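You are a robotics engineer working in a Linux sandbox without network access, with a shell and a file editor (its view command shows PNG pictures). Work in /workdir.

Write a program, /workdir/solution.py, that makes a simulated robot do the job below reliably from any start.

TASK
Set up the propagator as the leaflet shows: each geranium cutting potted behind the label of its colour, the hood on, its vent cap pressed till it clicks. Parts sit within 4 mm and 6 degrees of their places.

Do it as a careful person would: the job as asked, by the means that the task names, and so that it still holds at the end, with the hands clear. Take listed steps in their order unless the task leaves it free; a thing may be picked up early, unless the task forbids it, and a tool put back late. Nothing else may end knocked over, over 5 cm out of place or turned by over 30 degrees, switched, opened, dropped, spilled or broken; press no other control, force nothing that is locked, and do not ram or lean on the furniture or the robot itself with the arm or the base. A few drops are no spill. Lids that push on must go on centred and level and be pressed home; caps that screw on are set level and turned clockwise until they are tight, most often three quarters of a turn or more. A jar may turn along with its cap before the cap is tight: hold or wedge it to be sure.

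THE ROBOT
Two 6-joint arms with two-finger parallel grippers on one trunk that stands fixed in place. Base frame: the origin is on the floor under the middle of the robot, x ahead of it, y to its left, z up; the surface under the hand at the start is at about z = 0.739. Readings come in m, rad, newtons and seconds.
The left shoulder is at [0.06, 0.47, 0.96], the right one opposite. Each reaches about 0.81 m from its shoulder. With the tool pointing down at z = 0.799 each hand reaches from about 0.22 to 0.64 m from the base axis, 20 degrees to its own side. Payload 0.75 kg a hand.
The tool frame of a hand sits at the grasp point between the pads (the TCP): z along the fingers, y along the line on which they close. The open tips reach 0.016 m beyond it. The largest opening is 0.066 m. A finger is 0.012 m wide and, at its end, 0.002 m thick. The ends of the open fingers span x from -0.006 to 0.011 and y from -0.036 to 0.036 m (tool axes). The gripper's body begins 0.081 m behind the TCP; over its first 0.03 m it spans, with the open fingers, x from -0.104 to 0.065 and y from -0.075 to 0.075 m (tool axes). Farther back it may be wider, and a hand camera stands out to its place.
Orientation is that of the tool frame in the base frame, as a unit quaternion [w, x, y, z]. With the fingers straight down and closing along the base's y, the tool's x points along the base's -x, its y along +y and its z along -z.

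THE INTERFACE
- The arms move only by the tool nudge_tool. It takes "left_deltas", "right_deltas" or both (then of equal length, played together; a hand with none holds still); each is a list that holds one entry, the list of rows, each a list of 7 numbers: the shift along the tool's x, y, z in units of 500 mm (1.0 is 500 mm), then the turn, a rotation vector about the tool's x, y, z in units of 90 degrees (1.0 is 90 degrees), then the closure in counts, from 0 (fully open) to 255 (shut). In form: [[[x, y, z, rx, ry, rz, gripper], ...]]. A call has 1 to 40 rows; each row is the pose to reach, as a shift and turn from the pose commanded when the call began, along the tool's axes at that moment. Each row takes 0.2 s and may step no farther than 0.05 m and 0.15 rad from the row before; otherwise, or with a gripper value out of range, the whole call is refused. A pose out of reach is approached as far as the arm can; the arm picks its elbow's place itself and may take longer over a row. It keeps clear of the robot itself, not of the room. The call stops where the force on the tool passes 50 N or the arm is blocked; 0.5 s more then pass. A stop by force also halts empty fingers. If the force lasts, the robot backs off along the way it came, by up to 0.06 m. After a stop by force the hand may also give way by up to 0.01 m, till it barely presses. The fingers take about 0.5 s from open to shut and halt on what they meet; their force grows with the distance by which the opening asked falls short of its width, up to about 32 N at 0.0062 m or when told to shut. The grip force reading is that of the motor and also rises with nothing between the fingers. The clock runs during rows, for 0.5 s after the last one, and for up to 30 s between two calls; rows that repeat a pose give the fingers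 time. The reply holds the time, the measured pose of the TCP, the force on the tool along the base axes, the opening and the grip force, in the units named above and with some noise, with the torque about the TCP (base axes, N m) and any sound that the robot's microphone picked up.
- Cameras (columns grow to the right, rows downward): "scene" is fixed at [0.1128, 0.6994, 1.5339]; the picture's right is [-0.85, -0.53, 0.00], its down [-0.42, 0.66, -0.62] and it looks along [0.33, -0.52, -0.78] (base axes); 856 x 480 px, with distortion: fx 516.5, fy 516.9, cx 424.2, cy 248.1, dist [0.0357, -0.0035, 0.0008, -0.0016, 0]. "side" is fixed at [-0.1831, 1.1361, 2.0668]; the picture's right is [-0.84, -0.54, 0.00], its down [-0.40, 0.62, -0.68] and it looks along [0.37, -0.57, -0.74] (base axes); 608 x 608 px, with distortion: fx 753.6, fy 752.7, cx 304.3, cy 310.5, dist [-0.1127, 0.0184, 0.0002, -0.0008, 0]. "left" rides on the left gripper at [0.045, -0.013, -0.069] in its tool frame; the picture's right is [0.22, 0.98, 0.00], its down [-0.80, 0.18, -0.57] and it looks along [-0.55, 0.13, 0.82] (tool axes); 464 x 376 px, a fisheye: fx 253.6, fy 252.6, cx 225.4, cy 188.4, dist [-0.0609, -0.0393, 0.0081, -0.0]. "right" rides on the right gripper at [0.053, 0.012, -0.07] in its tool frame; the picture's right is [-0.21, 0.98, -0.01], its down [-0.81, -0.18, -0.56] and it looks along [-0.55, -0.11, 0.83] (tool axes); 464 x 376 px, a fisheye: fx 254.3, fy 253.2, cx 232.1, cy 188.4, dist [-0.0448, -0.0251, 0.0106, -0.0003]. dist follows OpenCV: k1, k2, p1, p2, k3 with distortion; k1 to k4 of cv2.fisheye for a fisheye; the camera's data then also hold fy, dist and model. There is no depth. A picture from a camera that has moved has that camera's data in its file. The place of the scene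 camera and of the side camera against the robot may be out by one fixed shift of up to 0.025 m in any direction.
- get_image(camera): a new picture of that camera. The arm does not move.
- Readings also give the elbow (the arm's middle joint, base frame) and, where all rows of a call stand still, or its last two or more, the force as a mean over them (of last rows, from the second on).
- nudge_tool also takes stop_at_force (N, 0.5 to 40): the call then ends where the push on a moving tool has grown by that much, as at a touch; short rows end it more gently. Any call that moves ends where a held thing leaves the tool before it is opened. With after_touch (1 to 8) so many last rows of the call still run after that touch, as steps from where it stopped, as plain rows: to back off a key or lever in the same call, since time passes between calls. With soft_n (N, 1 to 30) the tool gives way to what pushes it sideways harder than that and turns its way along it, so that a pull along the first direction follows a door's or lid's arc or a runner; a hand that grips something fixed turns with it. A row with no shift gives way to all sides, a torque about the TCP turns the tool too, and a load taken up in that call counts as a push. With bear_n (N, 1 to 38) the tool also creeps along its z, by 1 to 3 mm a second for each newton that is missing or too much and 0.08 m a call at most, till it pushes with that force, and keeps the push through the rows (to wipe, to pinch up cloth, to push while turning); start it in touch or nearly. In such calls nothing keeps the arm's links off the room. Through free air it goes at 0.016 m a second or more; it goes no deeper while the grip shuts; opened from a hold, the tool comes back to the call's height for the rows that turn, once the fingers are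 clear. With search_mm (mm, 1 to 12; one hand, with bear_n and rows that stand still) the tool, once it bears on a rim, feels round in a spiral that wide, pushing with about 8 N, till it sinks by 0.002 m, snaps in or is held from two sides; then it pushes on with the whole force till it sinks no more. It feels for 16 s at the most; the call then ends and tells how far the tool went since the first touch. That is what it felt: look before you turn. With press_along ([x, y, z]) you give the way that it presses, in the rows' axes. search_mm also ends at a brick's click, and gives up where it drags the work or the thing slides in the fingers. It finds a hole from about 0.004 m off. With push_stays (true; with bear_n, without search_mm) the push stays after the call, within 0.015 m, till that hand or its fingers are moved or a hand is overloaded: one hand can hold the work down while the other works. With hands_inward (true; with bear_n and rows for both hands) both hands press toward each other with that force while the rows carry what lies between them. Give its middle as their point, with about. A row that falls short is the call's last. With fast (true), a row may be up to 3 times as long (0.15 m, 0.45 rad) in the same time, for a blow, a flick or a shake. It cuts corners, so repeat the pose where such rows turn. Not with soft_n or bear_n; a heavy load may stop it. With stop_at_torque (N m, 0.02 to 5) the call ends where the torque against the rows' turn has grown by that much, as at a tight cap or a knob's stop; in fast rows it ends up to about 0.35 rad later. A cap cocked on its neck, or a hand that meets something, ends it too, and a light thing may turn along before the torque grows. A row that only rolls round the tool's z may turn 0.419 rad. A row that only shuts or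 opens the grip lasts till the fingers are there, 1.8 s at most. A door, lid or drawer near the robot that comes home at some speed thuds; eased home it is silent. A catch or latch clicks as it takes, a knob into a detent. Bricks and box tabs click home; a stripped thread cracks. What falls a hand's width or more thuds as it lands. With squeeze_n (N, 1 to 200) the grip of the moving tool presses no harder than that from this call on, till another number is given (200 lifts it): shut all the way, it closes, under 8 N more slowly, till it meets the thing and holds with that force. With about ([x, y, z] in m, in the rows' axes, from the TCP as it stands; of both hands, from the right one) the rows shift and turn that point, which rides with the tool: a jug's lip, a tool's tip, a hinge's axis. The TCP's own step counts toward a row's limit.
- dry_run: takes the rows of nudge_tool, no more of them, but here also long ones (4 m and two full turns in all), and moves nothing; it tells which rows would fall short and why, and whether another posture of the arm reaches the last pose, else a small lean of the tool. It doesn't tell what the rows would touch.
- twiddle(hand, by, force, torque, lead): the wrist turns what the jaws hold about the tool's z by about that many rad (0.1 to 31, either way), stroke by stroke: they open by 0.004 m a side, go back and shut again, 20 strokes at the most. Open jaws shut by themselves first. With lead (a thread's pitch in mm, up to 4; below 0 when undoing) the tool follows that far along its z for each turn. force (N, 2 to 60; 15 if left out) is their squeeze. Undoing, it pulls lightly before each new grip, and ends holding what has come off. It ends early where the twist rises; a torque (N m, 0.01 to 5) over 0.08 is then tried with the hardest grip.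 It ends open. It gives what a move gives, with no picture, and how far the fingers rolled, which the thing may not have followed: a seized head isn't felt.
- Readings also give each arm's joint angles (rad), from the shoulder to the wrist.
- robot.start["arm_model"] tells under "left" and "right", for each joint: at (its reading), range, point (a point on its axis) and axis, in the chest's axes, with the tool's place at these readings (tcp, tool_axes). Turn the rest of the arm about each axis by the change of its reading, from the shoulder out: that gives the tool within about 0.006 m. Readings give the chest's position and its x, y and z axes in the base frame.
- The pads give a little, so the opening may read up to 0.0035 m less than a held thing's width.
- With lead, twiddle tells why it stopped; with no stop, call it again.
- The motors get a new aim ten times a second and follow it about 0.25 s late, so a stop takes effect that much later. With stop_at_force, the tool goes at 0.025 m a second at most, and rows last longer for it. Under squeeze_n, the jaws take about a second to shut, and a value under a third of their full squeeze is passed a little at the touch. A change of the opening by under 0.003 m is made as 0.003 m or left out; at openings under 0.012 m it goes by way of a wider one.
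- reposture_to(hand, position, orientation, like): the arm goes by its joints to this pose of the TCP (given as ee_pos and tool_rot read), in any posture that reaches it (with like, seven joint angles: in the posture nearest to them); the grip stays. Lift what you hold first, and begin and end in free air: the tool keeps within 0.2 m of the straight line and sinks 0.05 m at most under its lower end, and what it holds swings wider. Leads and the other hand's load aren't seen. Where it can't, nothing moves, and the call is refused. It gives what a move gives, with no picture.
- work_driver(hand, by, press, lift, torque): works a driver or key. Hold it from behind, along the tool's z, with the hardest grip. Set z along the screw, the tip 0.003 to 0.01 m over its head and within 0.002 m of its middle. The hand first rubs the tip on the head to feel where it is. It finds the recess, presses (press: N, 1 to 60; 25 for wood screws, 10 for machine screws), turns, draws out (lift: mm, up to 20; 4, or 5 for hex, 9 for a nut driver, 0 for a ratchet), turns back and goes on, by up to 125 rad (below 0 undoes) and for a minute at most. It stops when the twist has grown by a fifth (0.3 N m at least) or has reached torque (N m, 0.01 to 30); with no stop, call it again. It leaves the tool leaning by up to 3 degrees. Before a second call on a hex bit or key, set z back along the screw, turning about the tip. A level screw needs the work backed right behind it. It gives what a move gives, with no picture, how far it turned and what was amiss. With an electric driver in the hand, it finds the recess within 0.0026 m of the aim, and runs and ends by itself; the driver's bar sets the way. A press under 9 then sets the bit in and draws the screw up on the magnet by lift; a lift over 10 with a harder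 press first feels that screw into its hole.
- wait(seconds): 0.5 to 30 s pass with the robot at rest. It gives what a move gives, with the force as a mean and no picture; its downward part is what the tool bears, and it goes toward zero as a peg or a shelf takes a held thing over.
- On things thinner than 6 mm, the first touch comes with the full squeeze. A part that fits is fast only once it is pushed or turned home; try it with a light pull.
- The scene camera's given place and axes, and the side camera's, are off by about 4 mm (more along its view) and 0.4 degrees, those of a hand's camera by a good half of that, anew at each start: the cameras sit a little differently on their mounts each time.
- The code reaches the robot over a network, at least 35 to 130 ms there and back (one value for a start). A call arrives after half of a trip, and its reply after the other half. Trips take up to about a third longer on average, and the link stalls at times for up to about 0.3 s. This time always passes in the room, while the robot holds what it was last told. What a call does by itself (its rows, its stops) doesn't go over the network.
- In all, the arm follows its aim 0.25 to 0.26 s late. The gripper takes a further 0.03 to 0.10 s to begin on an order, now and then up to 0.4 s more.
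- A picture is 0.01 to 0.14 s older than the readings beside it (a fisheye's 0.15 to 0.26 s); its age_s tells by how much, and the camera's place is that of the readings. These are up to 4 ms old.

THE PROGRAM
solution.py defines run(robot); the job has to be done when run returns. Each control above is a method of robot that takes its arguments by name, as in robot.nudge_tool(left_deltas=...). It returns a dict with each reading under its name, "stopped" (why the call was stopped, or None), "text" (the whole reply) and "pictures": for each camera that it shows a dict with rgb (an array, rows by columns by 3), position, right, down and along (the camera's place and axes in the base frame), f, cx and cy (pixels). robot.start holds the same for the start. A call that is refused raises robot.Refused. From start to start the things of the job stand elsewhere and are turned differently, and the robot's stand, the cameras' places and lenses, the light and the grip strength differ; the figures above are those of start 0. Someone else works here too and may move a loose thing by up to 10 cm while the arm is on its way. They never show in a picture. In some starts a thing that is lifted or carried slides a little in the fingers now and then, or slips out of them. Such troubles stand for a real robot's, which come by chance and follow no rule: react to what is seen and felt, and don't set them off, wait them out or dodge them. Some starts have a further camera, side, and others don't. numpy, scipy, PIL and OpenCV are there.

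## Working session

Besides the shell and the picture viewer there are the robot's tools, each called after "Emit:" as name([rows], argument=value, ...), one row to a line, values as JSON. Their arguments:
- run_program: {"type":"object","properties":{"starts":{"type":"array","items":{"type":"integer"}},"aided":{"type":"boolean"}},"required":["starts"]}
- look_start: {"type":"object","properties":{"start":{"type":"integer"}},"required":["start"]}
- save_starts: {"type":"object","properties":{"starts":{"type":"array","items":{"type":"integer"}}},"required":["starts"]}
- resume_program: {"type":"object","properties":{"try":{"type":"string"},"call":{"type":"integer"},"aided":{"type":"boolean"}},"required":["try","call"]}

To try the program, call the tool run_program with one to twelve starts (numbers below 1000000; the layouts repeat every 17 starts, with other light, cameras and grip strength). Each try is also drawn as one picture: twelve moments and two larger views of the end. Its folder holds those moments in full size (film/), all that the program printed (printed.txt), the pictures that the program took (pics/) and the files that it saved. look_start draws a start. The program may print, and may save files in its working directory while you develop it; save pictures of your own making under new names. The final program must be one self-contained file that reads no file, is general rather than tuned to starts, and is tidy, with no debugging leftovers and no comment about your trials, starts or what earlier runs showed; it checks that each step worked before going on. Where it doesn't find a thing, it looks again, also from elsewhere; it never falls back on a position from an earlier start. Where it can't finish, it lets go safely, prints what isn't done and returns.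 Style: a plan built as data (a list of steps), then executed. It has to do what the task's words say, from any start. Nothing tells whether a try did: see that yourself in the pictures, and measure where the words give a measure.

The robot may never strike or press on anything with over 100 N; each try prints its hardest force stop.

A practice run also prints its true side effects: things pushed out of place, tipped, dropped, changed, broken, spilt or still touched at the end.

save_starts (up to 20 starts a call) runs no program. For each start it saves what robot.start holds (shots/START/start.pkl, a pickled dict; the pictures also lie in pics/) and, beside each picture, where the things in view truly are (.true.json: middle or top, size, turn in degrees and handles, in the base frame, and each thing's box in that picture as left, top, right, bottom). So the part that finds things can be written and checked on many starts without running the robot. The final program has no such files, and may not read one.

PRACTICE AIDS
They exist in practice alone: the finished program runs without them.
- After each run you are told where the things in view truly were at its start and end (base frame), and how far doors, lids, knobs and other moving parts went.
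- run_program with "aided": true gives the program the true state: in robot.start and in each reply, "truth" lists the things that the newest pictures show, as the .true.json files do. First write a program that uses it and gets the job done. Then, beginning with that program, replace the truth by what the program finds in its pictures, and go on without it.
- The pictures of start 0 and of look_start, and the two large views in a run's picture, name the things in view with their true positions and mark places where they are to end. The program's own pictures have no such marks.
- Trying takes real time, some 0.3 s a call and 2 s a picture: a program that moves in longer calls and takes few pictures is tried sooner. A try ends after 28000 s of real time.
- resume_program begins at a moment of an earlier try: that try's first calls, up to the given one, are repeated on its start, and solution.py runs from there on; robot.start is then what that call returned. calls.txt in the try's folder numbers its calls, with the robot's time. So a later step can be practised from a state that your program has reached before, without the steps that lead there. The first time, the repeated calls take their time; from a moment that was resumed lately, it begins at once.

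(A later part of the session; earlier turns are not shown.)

```bash
cd /workdir; wc -l src/*.py; cat lr.sh; cat ex19.py; ls runs | tail -8
```

```text
   107 src/10_geometry.py
   134 src/20_solids.py
   108 src/25_kit.py
    80 src/30_picture.py
   102 src/40_world.py
   208 src/45_fitting.py
   305 src/50_arm.py
   249 src/55_scene.py
   168 src/60_survey.py
   209 src/65_lookout.py
   145 src/70_handling.py
   373 src/75_worker.py
    70 src/80_plan.py
  2258 total
#!/bin/bash
# lr.sh RUN firstcall lastcall [grep] [width]
sed 's/  */ /g;s/^ //' /workdir/runs/$1*/log.txt | awk -v a=$2 -v b=$3 '$1>=a&&$1<=b' | grep -E "${4:-.}" | cut -d' ' -f1,3- | cut -c1-${5:-150}
HIDDEN = {}
@wrap(Lookout, "find")
def _(old, k, pictures, parts, *a, **kw):
    old(k, pictures, parts, *a, **kw)
    for p in parts:
        limit = {"white cutting": 4, "pink label": 1, "cap": 1}.get(p.name, 0)
        if HIDDEN.get(p.name, 0) < limit:
            HIDDEN[p.name] = HIDDEN.get(p.name, 0) + 1; p.parent = None; log("PRINT", "HIDE", p.name)
def run(robot): dev_run(robot, _run)
075_start275
076_start252
077_start275
078_start210
079_start210
080_start210
080_start252
080_start275
```

```bash
cd /workdir; cat src/65_lookout.py; cat src/80_plan.py
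```

```text
# ---------------------------------------------------------------- keeping track of the parts

AHEAD = np.array([0.5, 0.15, TABLE_HEIGHT])
# Where each hand's camera is aimed, from the base's middle (m), with the hand's swerve and pitch (degrees).
OUTLOOKS = {
    "right": [(-0.07, -0.1, 0, 0), (-0.13, -0.22, 0, 10), (-0.09, -0.22, 55, -10), (-0.02, -0.24, -55, 10),
              (0.08, -0.22, 0, 15)],
    "left": [(-0.07, 0.1, 0, 0), (0.12, 0, 0, 15), (0.05, 0.15, -55, 10), (-0.02, 0.2, 55, -10),
             (0.08, 0.3, 0, -10), (0.06, 0.28, -65, -15)],
}
SEARCH_SPOTS = ((0, 0, 0), (-0.1, 0.12, 0), (0.05, -0.15, 0))  # from where a lost part was last known to be
SEARCH_ATTITUDES = ((-60, -5), (0, -20), (60, -5))


class Lookout:
    """Finds the parts, at first and whenever one is not where it was thought to be."""

    def __init__(self, world):
        self.world = world
        self.blank = world.belief.mean.copy(), world.belief.cov.copy()
        self.vouched = set()  # parts that were missed during this step, yet turned out not to have moved

    def fixed_pictures(self):
        for arm in self.world.arms.values():
            arm.park()
        return [self.world.picture(camera) for camera in sorted(self.world.fixed_cameras)]

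    def picture_of(self, arm, point, swerve, pitch, distance=0.3):
        self.world.make_room(arm)
        arm.travel(arm.view(point, swerve * DEG, pitch * DEG, distance))
        return self.world.picture(arm.side)

    def first_survey(self):
        """Calibrate all cameras on the large parts, then find the rest in all pictures together."""
        world, base = self.world, self.world.parts["base"]
        pictures = [*map(world.picture, sorted(world.fixed_cameras)), *self.fixed_pictures()]
        self.calibrate(pictures)
        for side, outlooks in OUTLOOKS.items():
            for x, y, swerve, pitch in outlooks:
                middle = base.middle if base.parent else AHEAD
                pictures.append(self.picture_of(world.arms[side], middle + [x, y, 0], swerve, pitch))
                self.register(pictures[-1])
        dice = np.random.default_rng(0)
        orders = [pictures, pictures[::-1], *(dice.permutation(pictures) for _ in range(3))]
        self.calibrate(max(orders, key=self.calibrate))
        for side, picture in {each.name: each for each in pictures if each.name in world.arms}.items():
            world.fit(picture, world.arms[side].fingers_in(picture))
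        self.find(pictures, [part for part in world.parts.values() if not part.parent])
        if len(world.known()) < len(world.parts):
            self.find_again()
        feet = [moved(part.model, part.shape.corners)[:, :2] for part in world.known()]
        if feet:
            world.tabletop = ConvexHull(np.vstack(feet)).equations

    def calibrate(self, pictures):
        """Register pictures from scratch and tell how well they then agree. An early mismatch spoils the later fits."""
        world = self.world
        world.belief.mean, world.belief.cov = map(np.copy, self.blank)
        for part in world.parts.values():
            part.parent = None
        for picture in pictures:
            self.register(picture)
        world.forget_jitter()
        fits = [Fit(world, picture, world.known()).refine((2,)) for picture in pictures]
        return sum((fit.support[part] - WELL_SEEN) * edges.share.sum()
                   for fit in fits for part, edges in fit.edges.items())

    def register(self, picture):
        """Fit a picture to the known parts, and take up further landmarks that it shows beyond doubt."""
        world = self.world
        known = world.known()
        world.forget_jitter()
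        if known and (world.fit(picture, known, WELL_SEEN) or 0) < WELL_SEEN:
            return
        for part in world.parts.values():
            if part.kind in (BASE, GRID, POT) and not part.parent:
                survey = Survey(world, [picture], world.known())
                score, place = survey.search(part, [part.rest()], *self.whereabouts(part))[0]
                self.suppose(part, place)
                fit = Fit(world, picture, [part]).search()
                part.doubt(40, 15)
                if score > CONVINCING and fit.refine().support.get(part, 0) > max(0.65, part.kind.visibility):
                    fit.accept()
                else:
                    part.parent = None

    def whereabouts(self, part):
        """A point and a radius within which a part is to be expected."""
        parts = self.world.parts
        if part.last_parent:
            return part.last_pose[:3, 3], 0.2
        if part.kind is LABEL and parts["rack"].parent:
            return parts["rack"].middle, 0.13
        return (parts["base"].middle, 0.42) if parts["base"].parent else (AHEAD, 0.5)

    def find(self, pictures, parts, fallen=False):
        """Take up those parts whose colours and edges agree with the pictures at some pose."""
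        world, belief = self.world, self.world.belief
        survey = Survey(world, pictures, world.standing())
        for part in parts:
            levels = {RACK_PLATE * (part.kind is LABEL), *[0, 36] * fallen}
            candidates = []
            for tilt in (0, *part.kind.tumbles * fallen):
                candidates += survey.search(part, [part.rest(tilt, level) for level in levels], *self.whereabouts(part))
            if part.last_parent in world.known():
                self.suppose(part, part.last_pose)
                candidates.insert(0, (survey.score(part) + CONVINCING, part.last_pose))
            twins = [other.middle for other in world.standing() if other.kind is part.kind and other is not part]
            before, best, to_beat = (belief.mean, belief.cov), None, CONVINCING + WELL_SEEN
            for score, place in candidates:
                if score > max(CONVINCING / 2, to_beat - 1):
                    belief.mean, belief.cov = map(np.copy, before)
                    support = self.adopt(pictures, part, place)
                    is_taken = any(np.linalg.norm(twin - part.middle) < 15 * MM for twin in twins)
                    is_seen = support > min(WELL_SEEN, part.kind.visibility) or place is part.last_pose
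                    if score + support > to_beat and is_seen and not is_taken:
                        best, to_beat = place, score + support
            belief.mean, belief.cov = before
            part.parent = None
            if best is not None:
                self.adopt(pictures, part, best)
                if part.kind is LABEL and not is_upright(best) and survey.is_reversed(part):
                    other_end = pose(2 * part.middle - part.pose[:3, 3], part.pose[:3, :3])
                    self.adopt(pictures, part, other_end @ turn(X * math.pi))
                if part.kind is HOOD and part.parent is world.table and survey.has_vent_at_other_end(part):
                    part.lay(world.table, part.pose @ turn(Z * math.pi))
                    part.doubt(3, 1)
                survey.allow_for([part])

    def suppose(self, part, place):
        world, rack = self.world, self.world.parts["rack"]
        is_on_rack = rack.parent and np.linalg.norm(place[:3, 3] - rack.middle) < 0.1
        if part.kind is LABEL and is_upright(place) and is_on_rack:
            place = pose(place[:3, 3], rack.pose[:3, :3])
        if part.kind in (BASE, HOOD) and place[:3, 0] @ (part.last_pose[:3, 0] if part.last_parent else -Y) < 0:
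            place = place @ turn(Z * math.pi)
        part.lay(part.last_parent if place is part.last_pose else world.table, place)
        part.doubt(4, 300 / part.shape.radius)

    def adopt(self, pictures, part, place):
        """Take a part to be near a pose and fit it to the closest pictures. Gives the share of its edges found."""
        def coarseness(picture):
            return np.linalg.norm(picture.camera.pose[:3, 3] - part.middle) / picture.focal[0]

        self.suppose(part, place)
        supports = []
        for picture in sorted(pictures, key=coarseness):
            self.world.forget_jitter()
            support = self.world.fit(picture, part.family(), part.kind.visibility) if len(supports) < 5 else None
            supports += [] if support is None else [support]
        return sum(supports) / max(2, len(supports))

    def colour_score(self, pictures, part):
        others = [other for other in self.world.known() if other is not part]
        return Survey(self.world, pictures, others).score(part)

    def check(self, picture, part, doubt):
        """Follow a part that may have moved by about so many mm, or give it up as lost."""
        part.doubt(doubt, doubt / (5 if part.kind is BASE else 2))
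        tracked = self.world.track(picture, part)
        if not tracked and part not in self.vouched:
            needed = 0.1 if tracked is None else 0.4 if part.kind.visibility < WELL_SEEN else math.inf
            if self.colour_score([picture], part) < needed:
                part.lose()
                raise Trouble(f"the {part.name} is not where it was")

    def shows(self, picture, part):
        if part.kind is LABEL and abs(unit(part.middle - picture.camera.pose[:3, 3]) @ part.pose[:3, 1]) < 0.25:
            return False  # seen edge on, it would look the same if it lay on its side
        support = Fit(self.world, picture, [part]).refine().support.get(part, 0)
        return support > part.kind.visibility + 0.1 or self.colour_score([picture], part) > 0.4

    def confirm(self, arm, parts):
        """See that parts are where they should be, from further sides if need be. Those that aren't are lost."""
        root = parts[0].root()
        try:
            for swerve in (None, -40, 40, 0):
                if swerve is None:
                    picture = self.world.picture(arm.side)
                else:
                    picture = self.picture_of(arm, parts[0].middle, swerve, 0, 0.22)
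                self.check(picture, root, 2)
                parts = [part for part in parts if not self.shows(picture, part)]
                if not parts:
                    return
            raise Trouble(f"the {parts[0].name} is not seen in its place")
        finally:
            for part in parts[::-1]:
                part.lose()

    def find_again(self):
        """Look for the parts whose places aren't known, from more and more sides."""
        world = self.world
        pictures = self.fixed_pictures()
        for part in world.parts.values():
            for offset in SEARCH_SPOTS:
                if part.parent or part.kind is RACK:
                    break
                point = self.whereabouts(part)[0] + offset
                point[2] = world.table.pose[2, 3] + 0.03
                free = [arm for arm in world.arms.values() if not arm.held]
                arm = min(free, key=lambda each: np.linalg.norm(each.shoulder[:3, 3] - point))
                pictures += [self.picture_of(arm, point, swerve, pitch) for swerve, pitch in SEARCH_ATTITUDES]
                self.find(pictures, [part], fallen=bool(part.kind.tumbles))
                self.vouched.discard(part)
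                if part.parent and part.last_parent and gap_between(part.pose, part.last_pose)[0] < 5 * MM:
                    self.vouched.add(part)


# ---------------------------------------------------------------- the job

ATTEMPTS = 8


@dataclass
class Step:
    action: str  # a method of Worker, which tells whether the step is seen to be done
    arguments: tuple = ()

    def parts(self):
        return [each.parent if isinstance(each, Seat) else each for each in self.arguments[:2]]

    def __str__(self):
        return " ".join([self.action, *(part.name for part in self.parts()[:1])])


def make_plan(world):
    """The leaflet's steps. The labels that stand freest on the rack, and could topple, come first."""
    parts, row = world.parts, list(zip(LEAFLET_ORDER, PLACES))

    def on(part, parent, *place):
        return parts[part], Seat(parts[parent], pose(np.array(place) * MM))

    grid = on("grid", "base", 0, 0, 28)
    pots = [on(f"{colour} pot", "grid", x, POT_ROW, -20) for colour, x in row[::-1]]
    cuttings = [on(f"{colour} cutting", f"{colour} pot", 0, 0, 4.5) for colour, _ in row]
    labels = [on(f"{colour} label", "grid", x, LABEL_ROW, -20) for colour, x in row[::-1]]
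    labels.sort(key=lambda job: -np.linalg.norm(world.off_groove(job[0])))
    hood, cap = on("hood", "base", 0, 0, 40), on("cap", "hood", VENT, 0, 93)
    return [
        *(Step("seat", job) for job in (grid, *pots)),
        Step("stage", (*hood, cuttings)),
        *(Step("seat", job) for job in (*cuttings, *labels)),
        Step("stage", (*on("cap", "base", VENT, 0, 133), [hood])),
        Step("inspect", (parts["grid"],)),
        *(Step("seat", job) for job in (grid, *pots, *cuttings, *labels, hood)),
        Step("inspect", (parts["hood"],)),
        *(Step("seat", job) for job in (hood, cap)),
        Step("press", (parts["cap"],)),
    ]


def carry_out(worker, step):
    """Work at a step until it is seen to be done. False if that doesn't come about."""
    def is_ready():
        return all(part.root().parent for part in step.parts())

    troubled = False
    worker.lookout.vouched.clear()
    for _ in range(ATTEMPTS):
        try:
            if troubled or not is_ready():
                worker.recover()
            troubled = False
            if is_ready() and getattr(worker, step.action)(*step.arguments):
                return True
        except Exception as trouble:  # a refused call or a failed reckoning, too, calls for a fresh look
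            print(f"{step}: {trouble}")
            troubled = True
    return False


def run(robot):
    worker = Worker(World(robot))
    carry_out(worker, Step("survey"))
    plan = make_plan(worker.world)
    left_over = list(itertools.dropwhile(lambda step: carry_out(worker, step), plan))
    carry_out(worker, Step("withdraw"))
    print("Not done: " + ", ".join(dict.fromkeys(map(str, left_over))) if left_over else "The propagator is set up.")
```

```bash
cd /workdir; cat runs/080_start210/printed.txt | head -30; ./lr.sh 080_start210 0 110 'FIND|HIDE|PRINT|STEP|ERR' 200 | head -60
```

```text
36 FIND hood 0.42+0.84 err[1.8 0.9 0.5] yaw0 tilt 0/0 of 0.42+0.84 0.38+0.79 0.32+0.82
36 FIND rack 0.65+0.72 of 0.65+0.72 0.38+0.73
36 FIND cap 0.74+0.92 err[ 1.8 -1.2 0.4] yaw0 tilt 0/0 of 0.74+0.92
36 FIND red cutting 0.71+0.82 err[3.3 1. 0.7] yaw0 tilt 0/0 of 0.71+0.82
36 FIND pink cutting 0.67+0.97 err[ 0.7 -1.4 0.7] yaw0 tilt 0/0 of 0.67+0.97
36 FIND purple cutting 0.68+0.95 err[ 2.9 -0.9 0.7] yaw0 tilt 0/0 of 0.68+0.95
36 FIND white cutting 0.80+1.00 err[ 2.5 -2.2 0.7] yaw0 tilt 0/0 of 0.80+1.00
36 FIND red label 0.62+0.92 err[0. 1.3 0.7] yaw-2 tilt 0/0 of 0.62+0.92
36 FIND pink label 0.85+0.92 err[0.2 0.9 0.8] yaw-0 tilt 0/0 of 0.85+0.92
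36 FIND purple label 0.74+1.00 err[-0.3 0.4 0.8] yaw0 tilt 0/0 of 0.74+1.00
36 FIND white label 0.90+0.83 err[0.8 0.5 0.7] yaw0 tilt 0/0 of 0.90+0.83
36 PRINT HIDE cap
36 PRINT HIDE white cutting
36 PRINT HIDE pink label
45 FIND cap 0.80+0.97 err[2.2 0.1 0.5] yaw0 tilt 0/0 of 0.80+0.97
51 FIND white cutting 0.51+0.96 err[ 3.4 -5.7 0.8] yaw0 tilt 0/0 of 0.63+0.82 0.51+0.96 0.53+0.09 0.53+0.51 0.52+0.27 0.50+0.23 0.48+0.09 0.48+0.21 0.48+0.16 0.48+0.18
51 PRINT HIDE white cutting
57 FIND white cutting 0.80+0.97 err[ 3.7 -1.8 0.9] yaw0 tilt 0/0 of 0.80+0.97
57 PRINT HIDE white cutting
64 FIND white cutting 0.66+0.97 err[ 4.4 -1.4 1. ] yaw0 tilt 0/0 of 0.66+0.97
64 PRINT HIDE white cutting
70 FIND pink label 0.81+0.90 err[ 0.3 0.3 -2.9] yaw1 tilt 0/0 of 0.81+0.90
```

View /workdir/runs/080_start210/film.png

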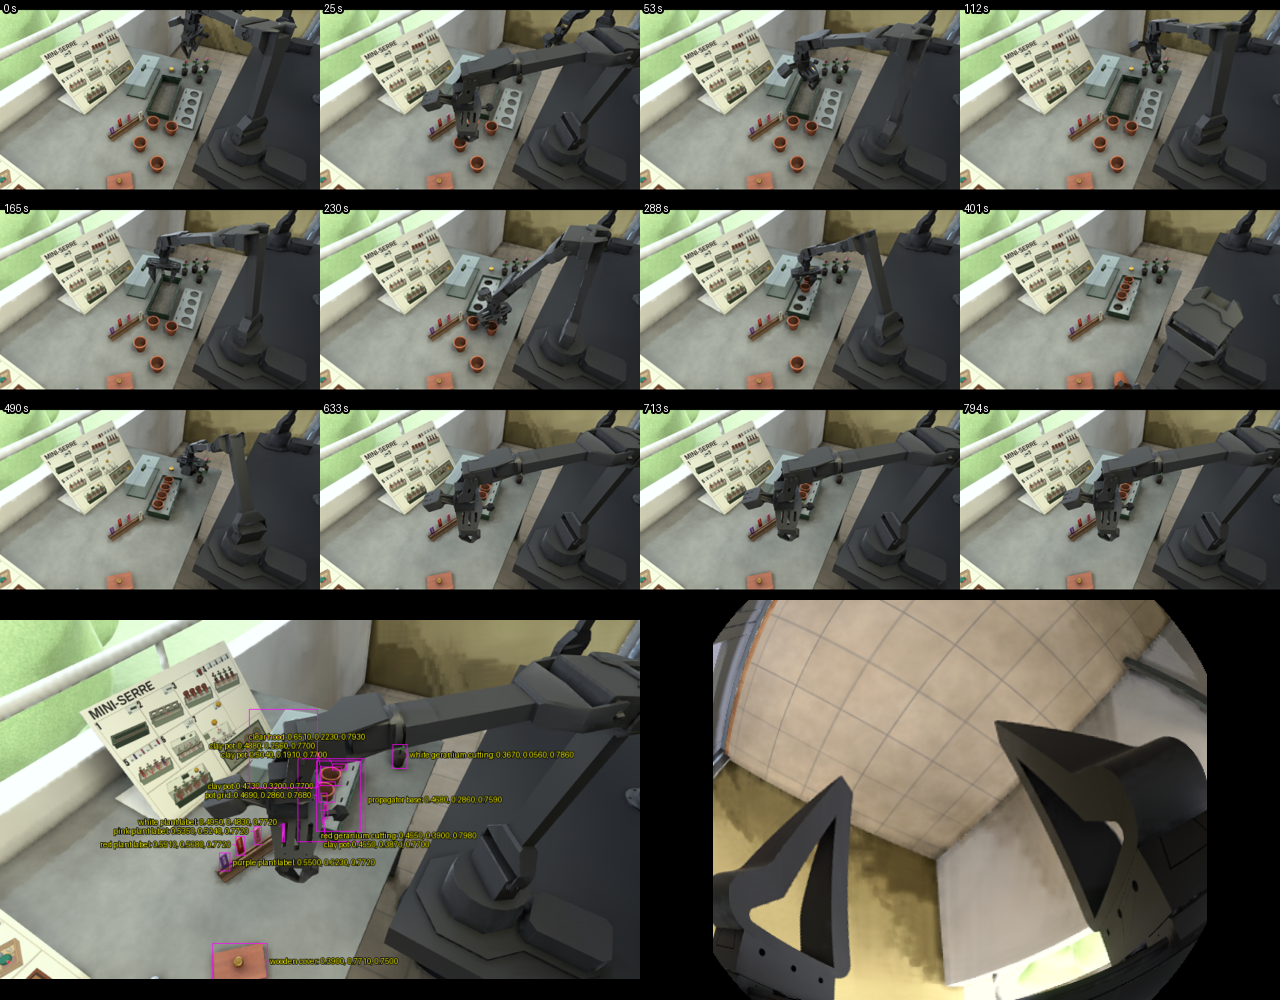

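```bash
cd /workdir; cat dev.py
```

```text
# ================= development harness (not part of the final program)
import pickle, time, os, traceback
np.set_printoptions(precision=1, suppress=True, linewidth=220)
_LOG = open("log.txt", "w", buffering=1)
class Rec:
    def __init__(s, robot):
        s.r, s.start, s.Refused, s.n, s.pics, s.t, s.truth, s.calls = robot, robot.start, robot.Refused, 0, 0, 0.0, robot.start.get("truth"), []
    def __getattr__(s, name):
        def call(**kw):
            s.n += 1
            r = getattr(s.r, name)(**kw)
            s.t = r.get("t", s.t)
            if name == "get_image": s.pics += 1; s.truth = (r.get("truth") or []) + [t for t in s.truth or [] if "clay" in t["name"] and not any(np.linalg.norm(np.subtract(u["centre"], t["centre"])) < .03 for u in r.get("truth") or []) or t["name"] not in [u["name"] for u in r.get("truth") or []]]
            else:
                x = [l for l in r.get("text", "").split("\n") if l and not l.startswith(("left_", "right_", "chest", "t:", "truth", "stops so far", "left joints", "right joints"))]
                if x: log("   TEXT", name, " | ".join(x)[:400])
            s.calls.append((name, kw, {k: v for k, v in r.items() if k != "pictures"}))
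            return r
        return call
REC = None
_print = print
def log(*a): _print("%3d %5.1f" % (REC.n, REC.t), *a, file=_LOG)
def wrapped(angle, period=2 * math.pi): return (angle + period / 2) % period - period / 2
def six(T): return np.r_[T[:3, 3] / MM, rotation_vector(T) / DEG]
def wdiff(a, b): return np.r_[(a[:3, 3] - b[:3, 3]) / MM, rotation_vector(a[:3, :3] @ b[:3, :3].T) / DEG]
def true_of(part, m=None):
    w = part.name.split()
    c = [t for t in REC.truth or [] if t["name"].endswith(w[-1]) and (len(w) == 1 or w[1] == "pot" or t["name"].startswith(w[0]))]
    return min(c, key=lambda t: np.linalg.norm(t["centre"] - (part.middle if m is None else m))) if c else None
def terr(part):
    t = true_of(part) if isinstance(part, Part) and part.parent else None
    if not t: return ""
    return "err%s yaw%.0f tilt %.0f/%s" % ((part.middle - t["centre"]) / MM, 0 if part.kind.turns == ROUND else wrapped(heading(part.pose) / DEG - t["yaw"], 180), lean(part.pose) / DEG, t.get("tilt"))
def snapshot(w):
    return dict(mean=w.belief.mean.copy(), cov=w.belief.cov.copy(),
                parts={k: (None if p.parent is None else "table" if p.parent is w.table else getattr(p.parent, "name", None) or [s for s, a in w.arms.items() if a.tool is p.parent][0], p.local.copy()) for k, p in w.parts.items()},
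                arms={s: dict(held=a.held and a.held.name, **{k: np.copy(v) if isinstance(v, np.ndarray) else v for k, v in vars(a).items() if isinstance(v, (np.ndarray, float, int, bool))}) for s, a in w.arms.items()})
def restore(w, s):
    k = len(w.belief.mean) - len(s["mean"]); w.belief.mean, w.belief.cov = np.pad(s["mean"], (0, k)), np.pad(np.array(s["cov"], float), (0, k))
    for k, (par, local) in s["parts"].items():
        w.parts[k].parent = None if par is None else w.table if par == "table" else w.arms[par].tool if par in w.arms else w.parts[par]; w.parts[k].local = local
    for side, d in s["arms"].items():
        vars(w.arms[side]).update(d); w.arms[side].held = d["held"] and w.parts[d["held"]]
SNAPS = {}
def wrap(cls, name):
    def deco(f):
        old = getattr(cls, name)
        setattr(cls, name, lambda self, *a, **k: f(old, self, *a, **k))
    return deco
@wrap(World, "picture")
def _(old, w, camera):
    p = old(w, camera); s = snapshot(w); s["cov"] = s["cov"].astype(np.float32); SNAPS[REC.pics] = [camera, s, None]; return p
@wrap(World, "fit")
def _(old, w, picture, things, *a):
    t = time.process_time(); LAST[:] = [None]; sup = old(w, picture, things, *a); s = snapshot(w); del s["cov"]
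    if REC.pics in SNAPS: SNAPS[REC.pics][2] = s
    if not QUIET: log("look#%d" % REC.pics, picture.name[0], things[0].name if things else "", "n%d" % len(LAST[0] or ()), sup and "%.2f" % sup, *["%s:%.1f" % (t.name, v) for t, v in (LAST[0] or {}).items() if v < 0.5 and len(LAST[0]) > 1], terr(things[0]) if things else "")
    return sup
LAST = [None]
@wrap(Fit, "refine")
def _(old, f, *a):
    old(f, *a)
    if LAST[0] is None: LAST[0] = dict(f.support)
    return f
@wrap(Arm, "_read")
def _(old, a, reply):
    a.force = np.array(reply[f"{a.side}_ft_force"]); return old(a, reply)
@wrap(Arm, "follow")
def _(old, a, path, *args, **k):
    try: return old(a, path, *args, **k)
    finally: log("  move", a.side[0], (moved(path[-1], FINGERTIP) - a.world.table.pose[:3, 3]) / MM, "miss", wdiff(a.tool.pose, path[-1]), "F", a.force)
@wrap(Arm, "shut")
def _(old, a, *args, **k):
    old(a, *args, **k); log("  shut gap %.1f" % (a.gap / MM))
@wrap(Survey, "search")
def _(old, s, part, rests, *a):
    found = old(s, part, rests, *a); SCORES.extend(found); return found
SCORES, QUIET = [], []
@wrap(Lookout, "adopt")
def _(old, k, pictures, part, place):
    QUIET.append(1); sup = old(k, pictures, part, place); QUIET.pop()
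    ADOPT.setdefault(part.name, []).append("%.2f+%.2f" % (([sc for sc, T in SCORES if T is place] + [9])[0], sup)); return sup
ADOPT = {}
@wrap(Lookout, "calibrate")
def _(old, k, pictures):
    QUIET.append(1); x = old(k, pictures); QUIET.pop(); log("CALIB look#%d" % REC.pics, round(x), len(k.world.known())); return x
@wrap(Lookout, "find")
def _(old, k, pictures, parts, *a, **kw):
    ADOPT.clear(); SCORES.clear(); old(k, pictures, parts, *a, **kw)
    for p in parts: x = ADOPT.get(p.name, [""]); log("FIND", p.name, x[-1] if p.parent else "NONE", terr(p), "of", *x[:-1 if p.parent else 9])
@wrap(Lookout, "colour_score")
def _(old, k, pictures, part):
    x = old(k, pictures, part); log("COLOUR", part.name, "%.2f" % x); return x
@wrap(Lookout, "shows")
def _(old, k, picture, part):
    LAST[:] = [None]; x = old(k, picture, part); log("SHOWS", part.name, x, "%.2f" % (LAST[0] or {}).get(part, -1)); return x
@wrap(World, "track_swivel")
def _(old, w, picture, arm):
    p = arm.held; g = pose((0, 0, .054)); a = inverse(arm.tool.pose) @ p.pose @ g; old(w, picture, arm); log("SWIVEL", p.name, six(inverse(a) @ inverse(arm.tool.pose) @ p.pose @ g)[[0, 2, 4]], terr(p))
@wrap(Insertion, "lower")
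def _(old, i, look):
    def l():
        look(); log("ADRIFT", i.part.name, i._miss((0,)) / MM)
    return old(i, l)
@wrap(Worker, "insert")
def _(old, k, *a):
    ok = old(k, *a); p = k.hold.arm.held; log("INSERT", p.name, ok, six(inverse(k.hold.seat.pose(k.world)) @ p.pose)[:3]); return ok
@wrap(Worker, "is_seated")
def _(old, k, p, seat):
    ok = old(k, p, seat)
    if p.parent is seat.parent and p.root().parent: log("SEAT", p.name, ok, six(inverse(seat.pose(k.world)) @ p.pose)[:3], "%.0f" % (lean(p.pose) / DEG), terr(p))
    return ok
@wrap(Arm, "press_down")
def _(old, a, f):
    PRESS[:] = [a.tool.pose]; old(a, f); PRESS.clear()
PRESS, GRIPPED = [], {}
@wrap(Thing, "put")
def _(old, p, parent, *a):
    if isinstance(p, Part) and p.parent and any(parent is x.tool for x in p.world.arms.values()):
        t = true_of(p); GRIPPED[p.name] = (p.middle - t["centre"]) if t else 0
    old(p, parent, *a)
@wrap(Worker, "watch")
def _(old, k, *a):
    p = k.hold.arm.held; m = p.middle
    try: old(k, *a)
    finally:
        t = true_of(p, m)
        if t:
            d = (t["centre"] - m + GRIPPED.get(p.name, 0)) / MM
            if np.linalg.norm(d) > 3.5: log("SLIDE", p.name, d.round().astype(int), "tilt", t.get("tilt"), "left", p.parent and round(np.linalg.norm(t["centre"] - p.middle + GRIPPED.get(p.name, 0)) / MM))
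@wrap(Arm, "send")
def _(old, a, *args, **k):
    x = old(a, *args, **k)
    if PRESS: log("BEAR", k.get("bear_n"), wdiff(a.tool.pose, PRESS[0])[:3], a.force)
    return x
_route, _carry, _run = choose_route, carry_out, run
def choose_route(w, p, *a):
    t = time.process_time(); h = _route(w, p, *a); log("ROUTE", p.name, "%.1f" % h.cost, h.arm and (h.arm.side, round(180 - lean(h.tool) / DEG), h.grip.drawback + round(lean(h.tipping) / DEG) / 10, h.seat.parent is w.table and h.seat.local[:3, 3] / MM), "%.0fs" % (time.process_time() - t)); return h
def carry_out(k, step):
    
    if str(step) not in CHECKS: checkpoint(k.world, str(step))
    CHECKS["tabletop"] = k.world.tabletop; return _carry(k, step)
def print(*a): log("PRINT", *a)
def dev_run(robot, body):
    global REC
    REC = Rec(robot)
    try: body(REC)
    except Exception:
        log(traceback.format_exc()); _print(traceback.format_exc()[-200:])
    finally:
        pickle.dump(dict(start=START[0] if START else robot.start, snaps=SNAPS, calls=REC.calls, checks=CHECKS), open("dev.pkl", "wb"))
CHECKS, START = {}, []
def checkpoint(w, name):
    CHECKS[name] = snapshot(w); log("=== CHECKPOINT", name)
def resumed(run, name):
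    d = pickle.load(open(f"/workdir/runs/{run}/dev.pkl", "rb")); REC.start = d["start"]; START.append(d["start"])
    w = World(REC); restore(w, d["checks"][name]); return w
XS = dict(zip(LEAFLET_ORDER, 68 * (np.arange(4) - 1.5)))
```

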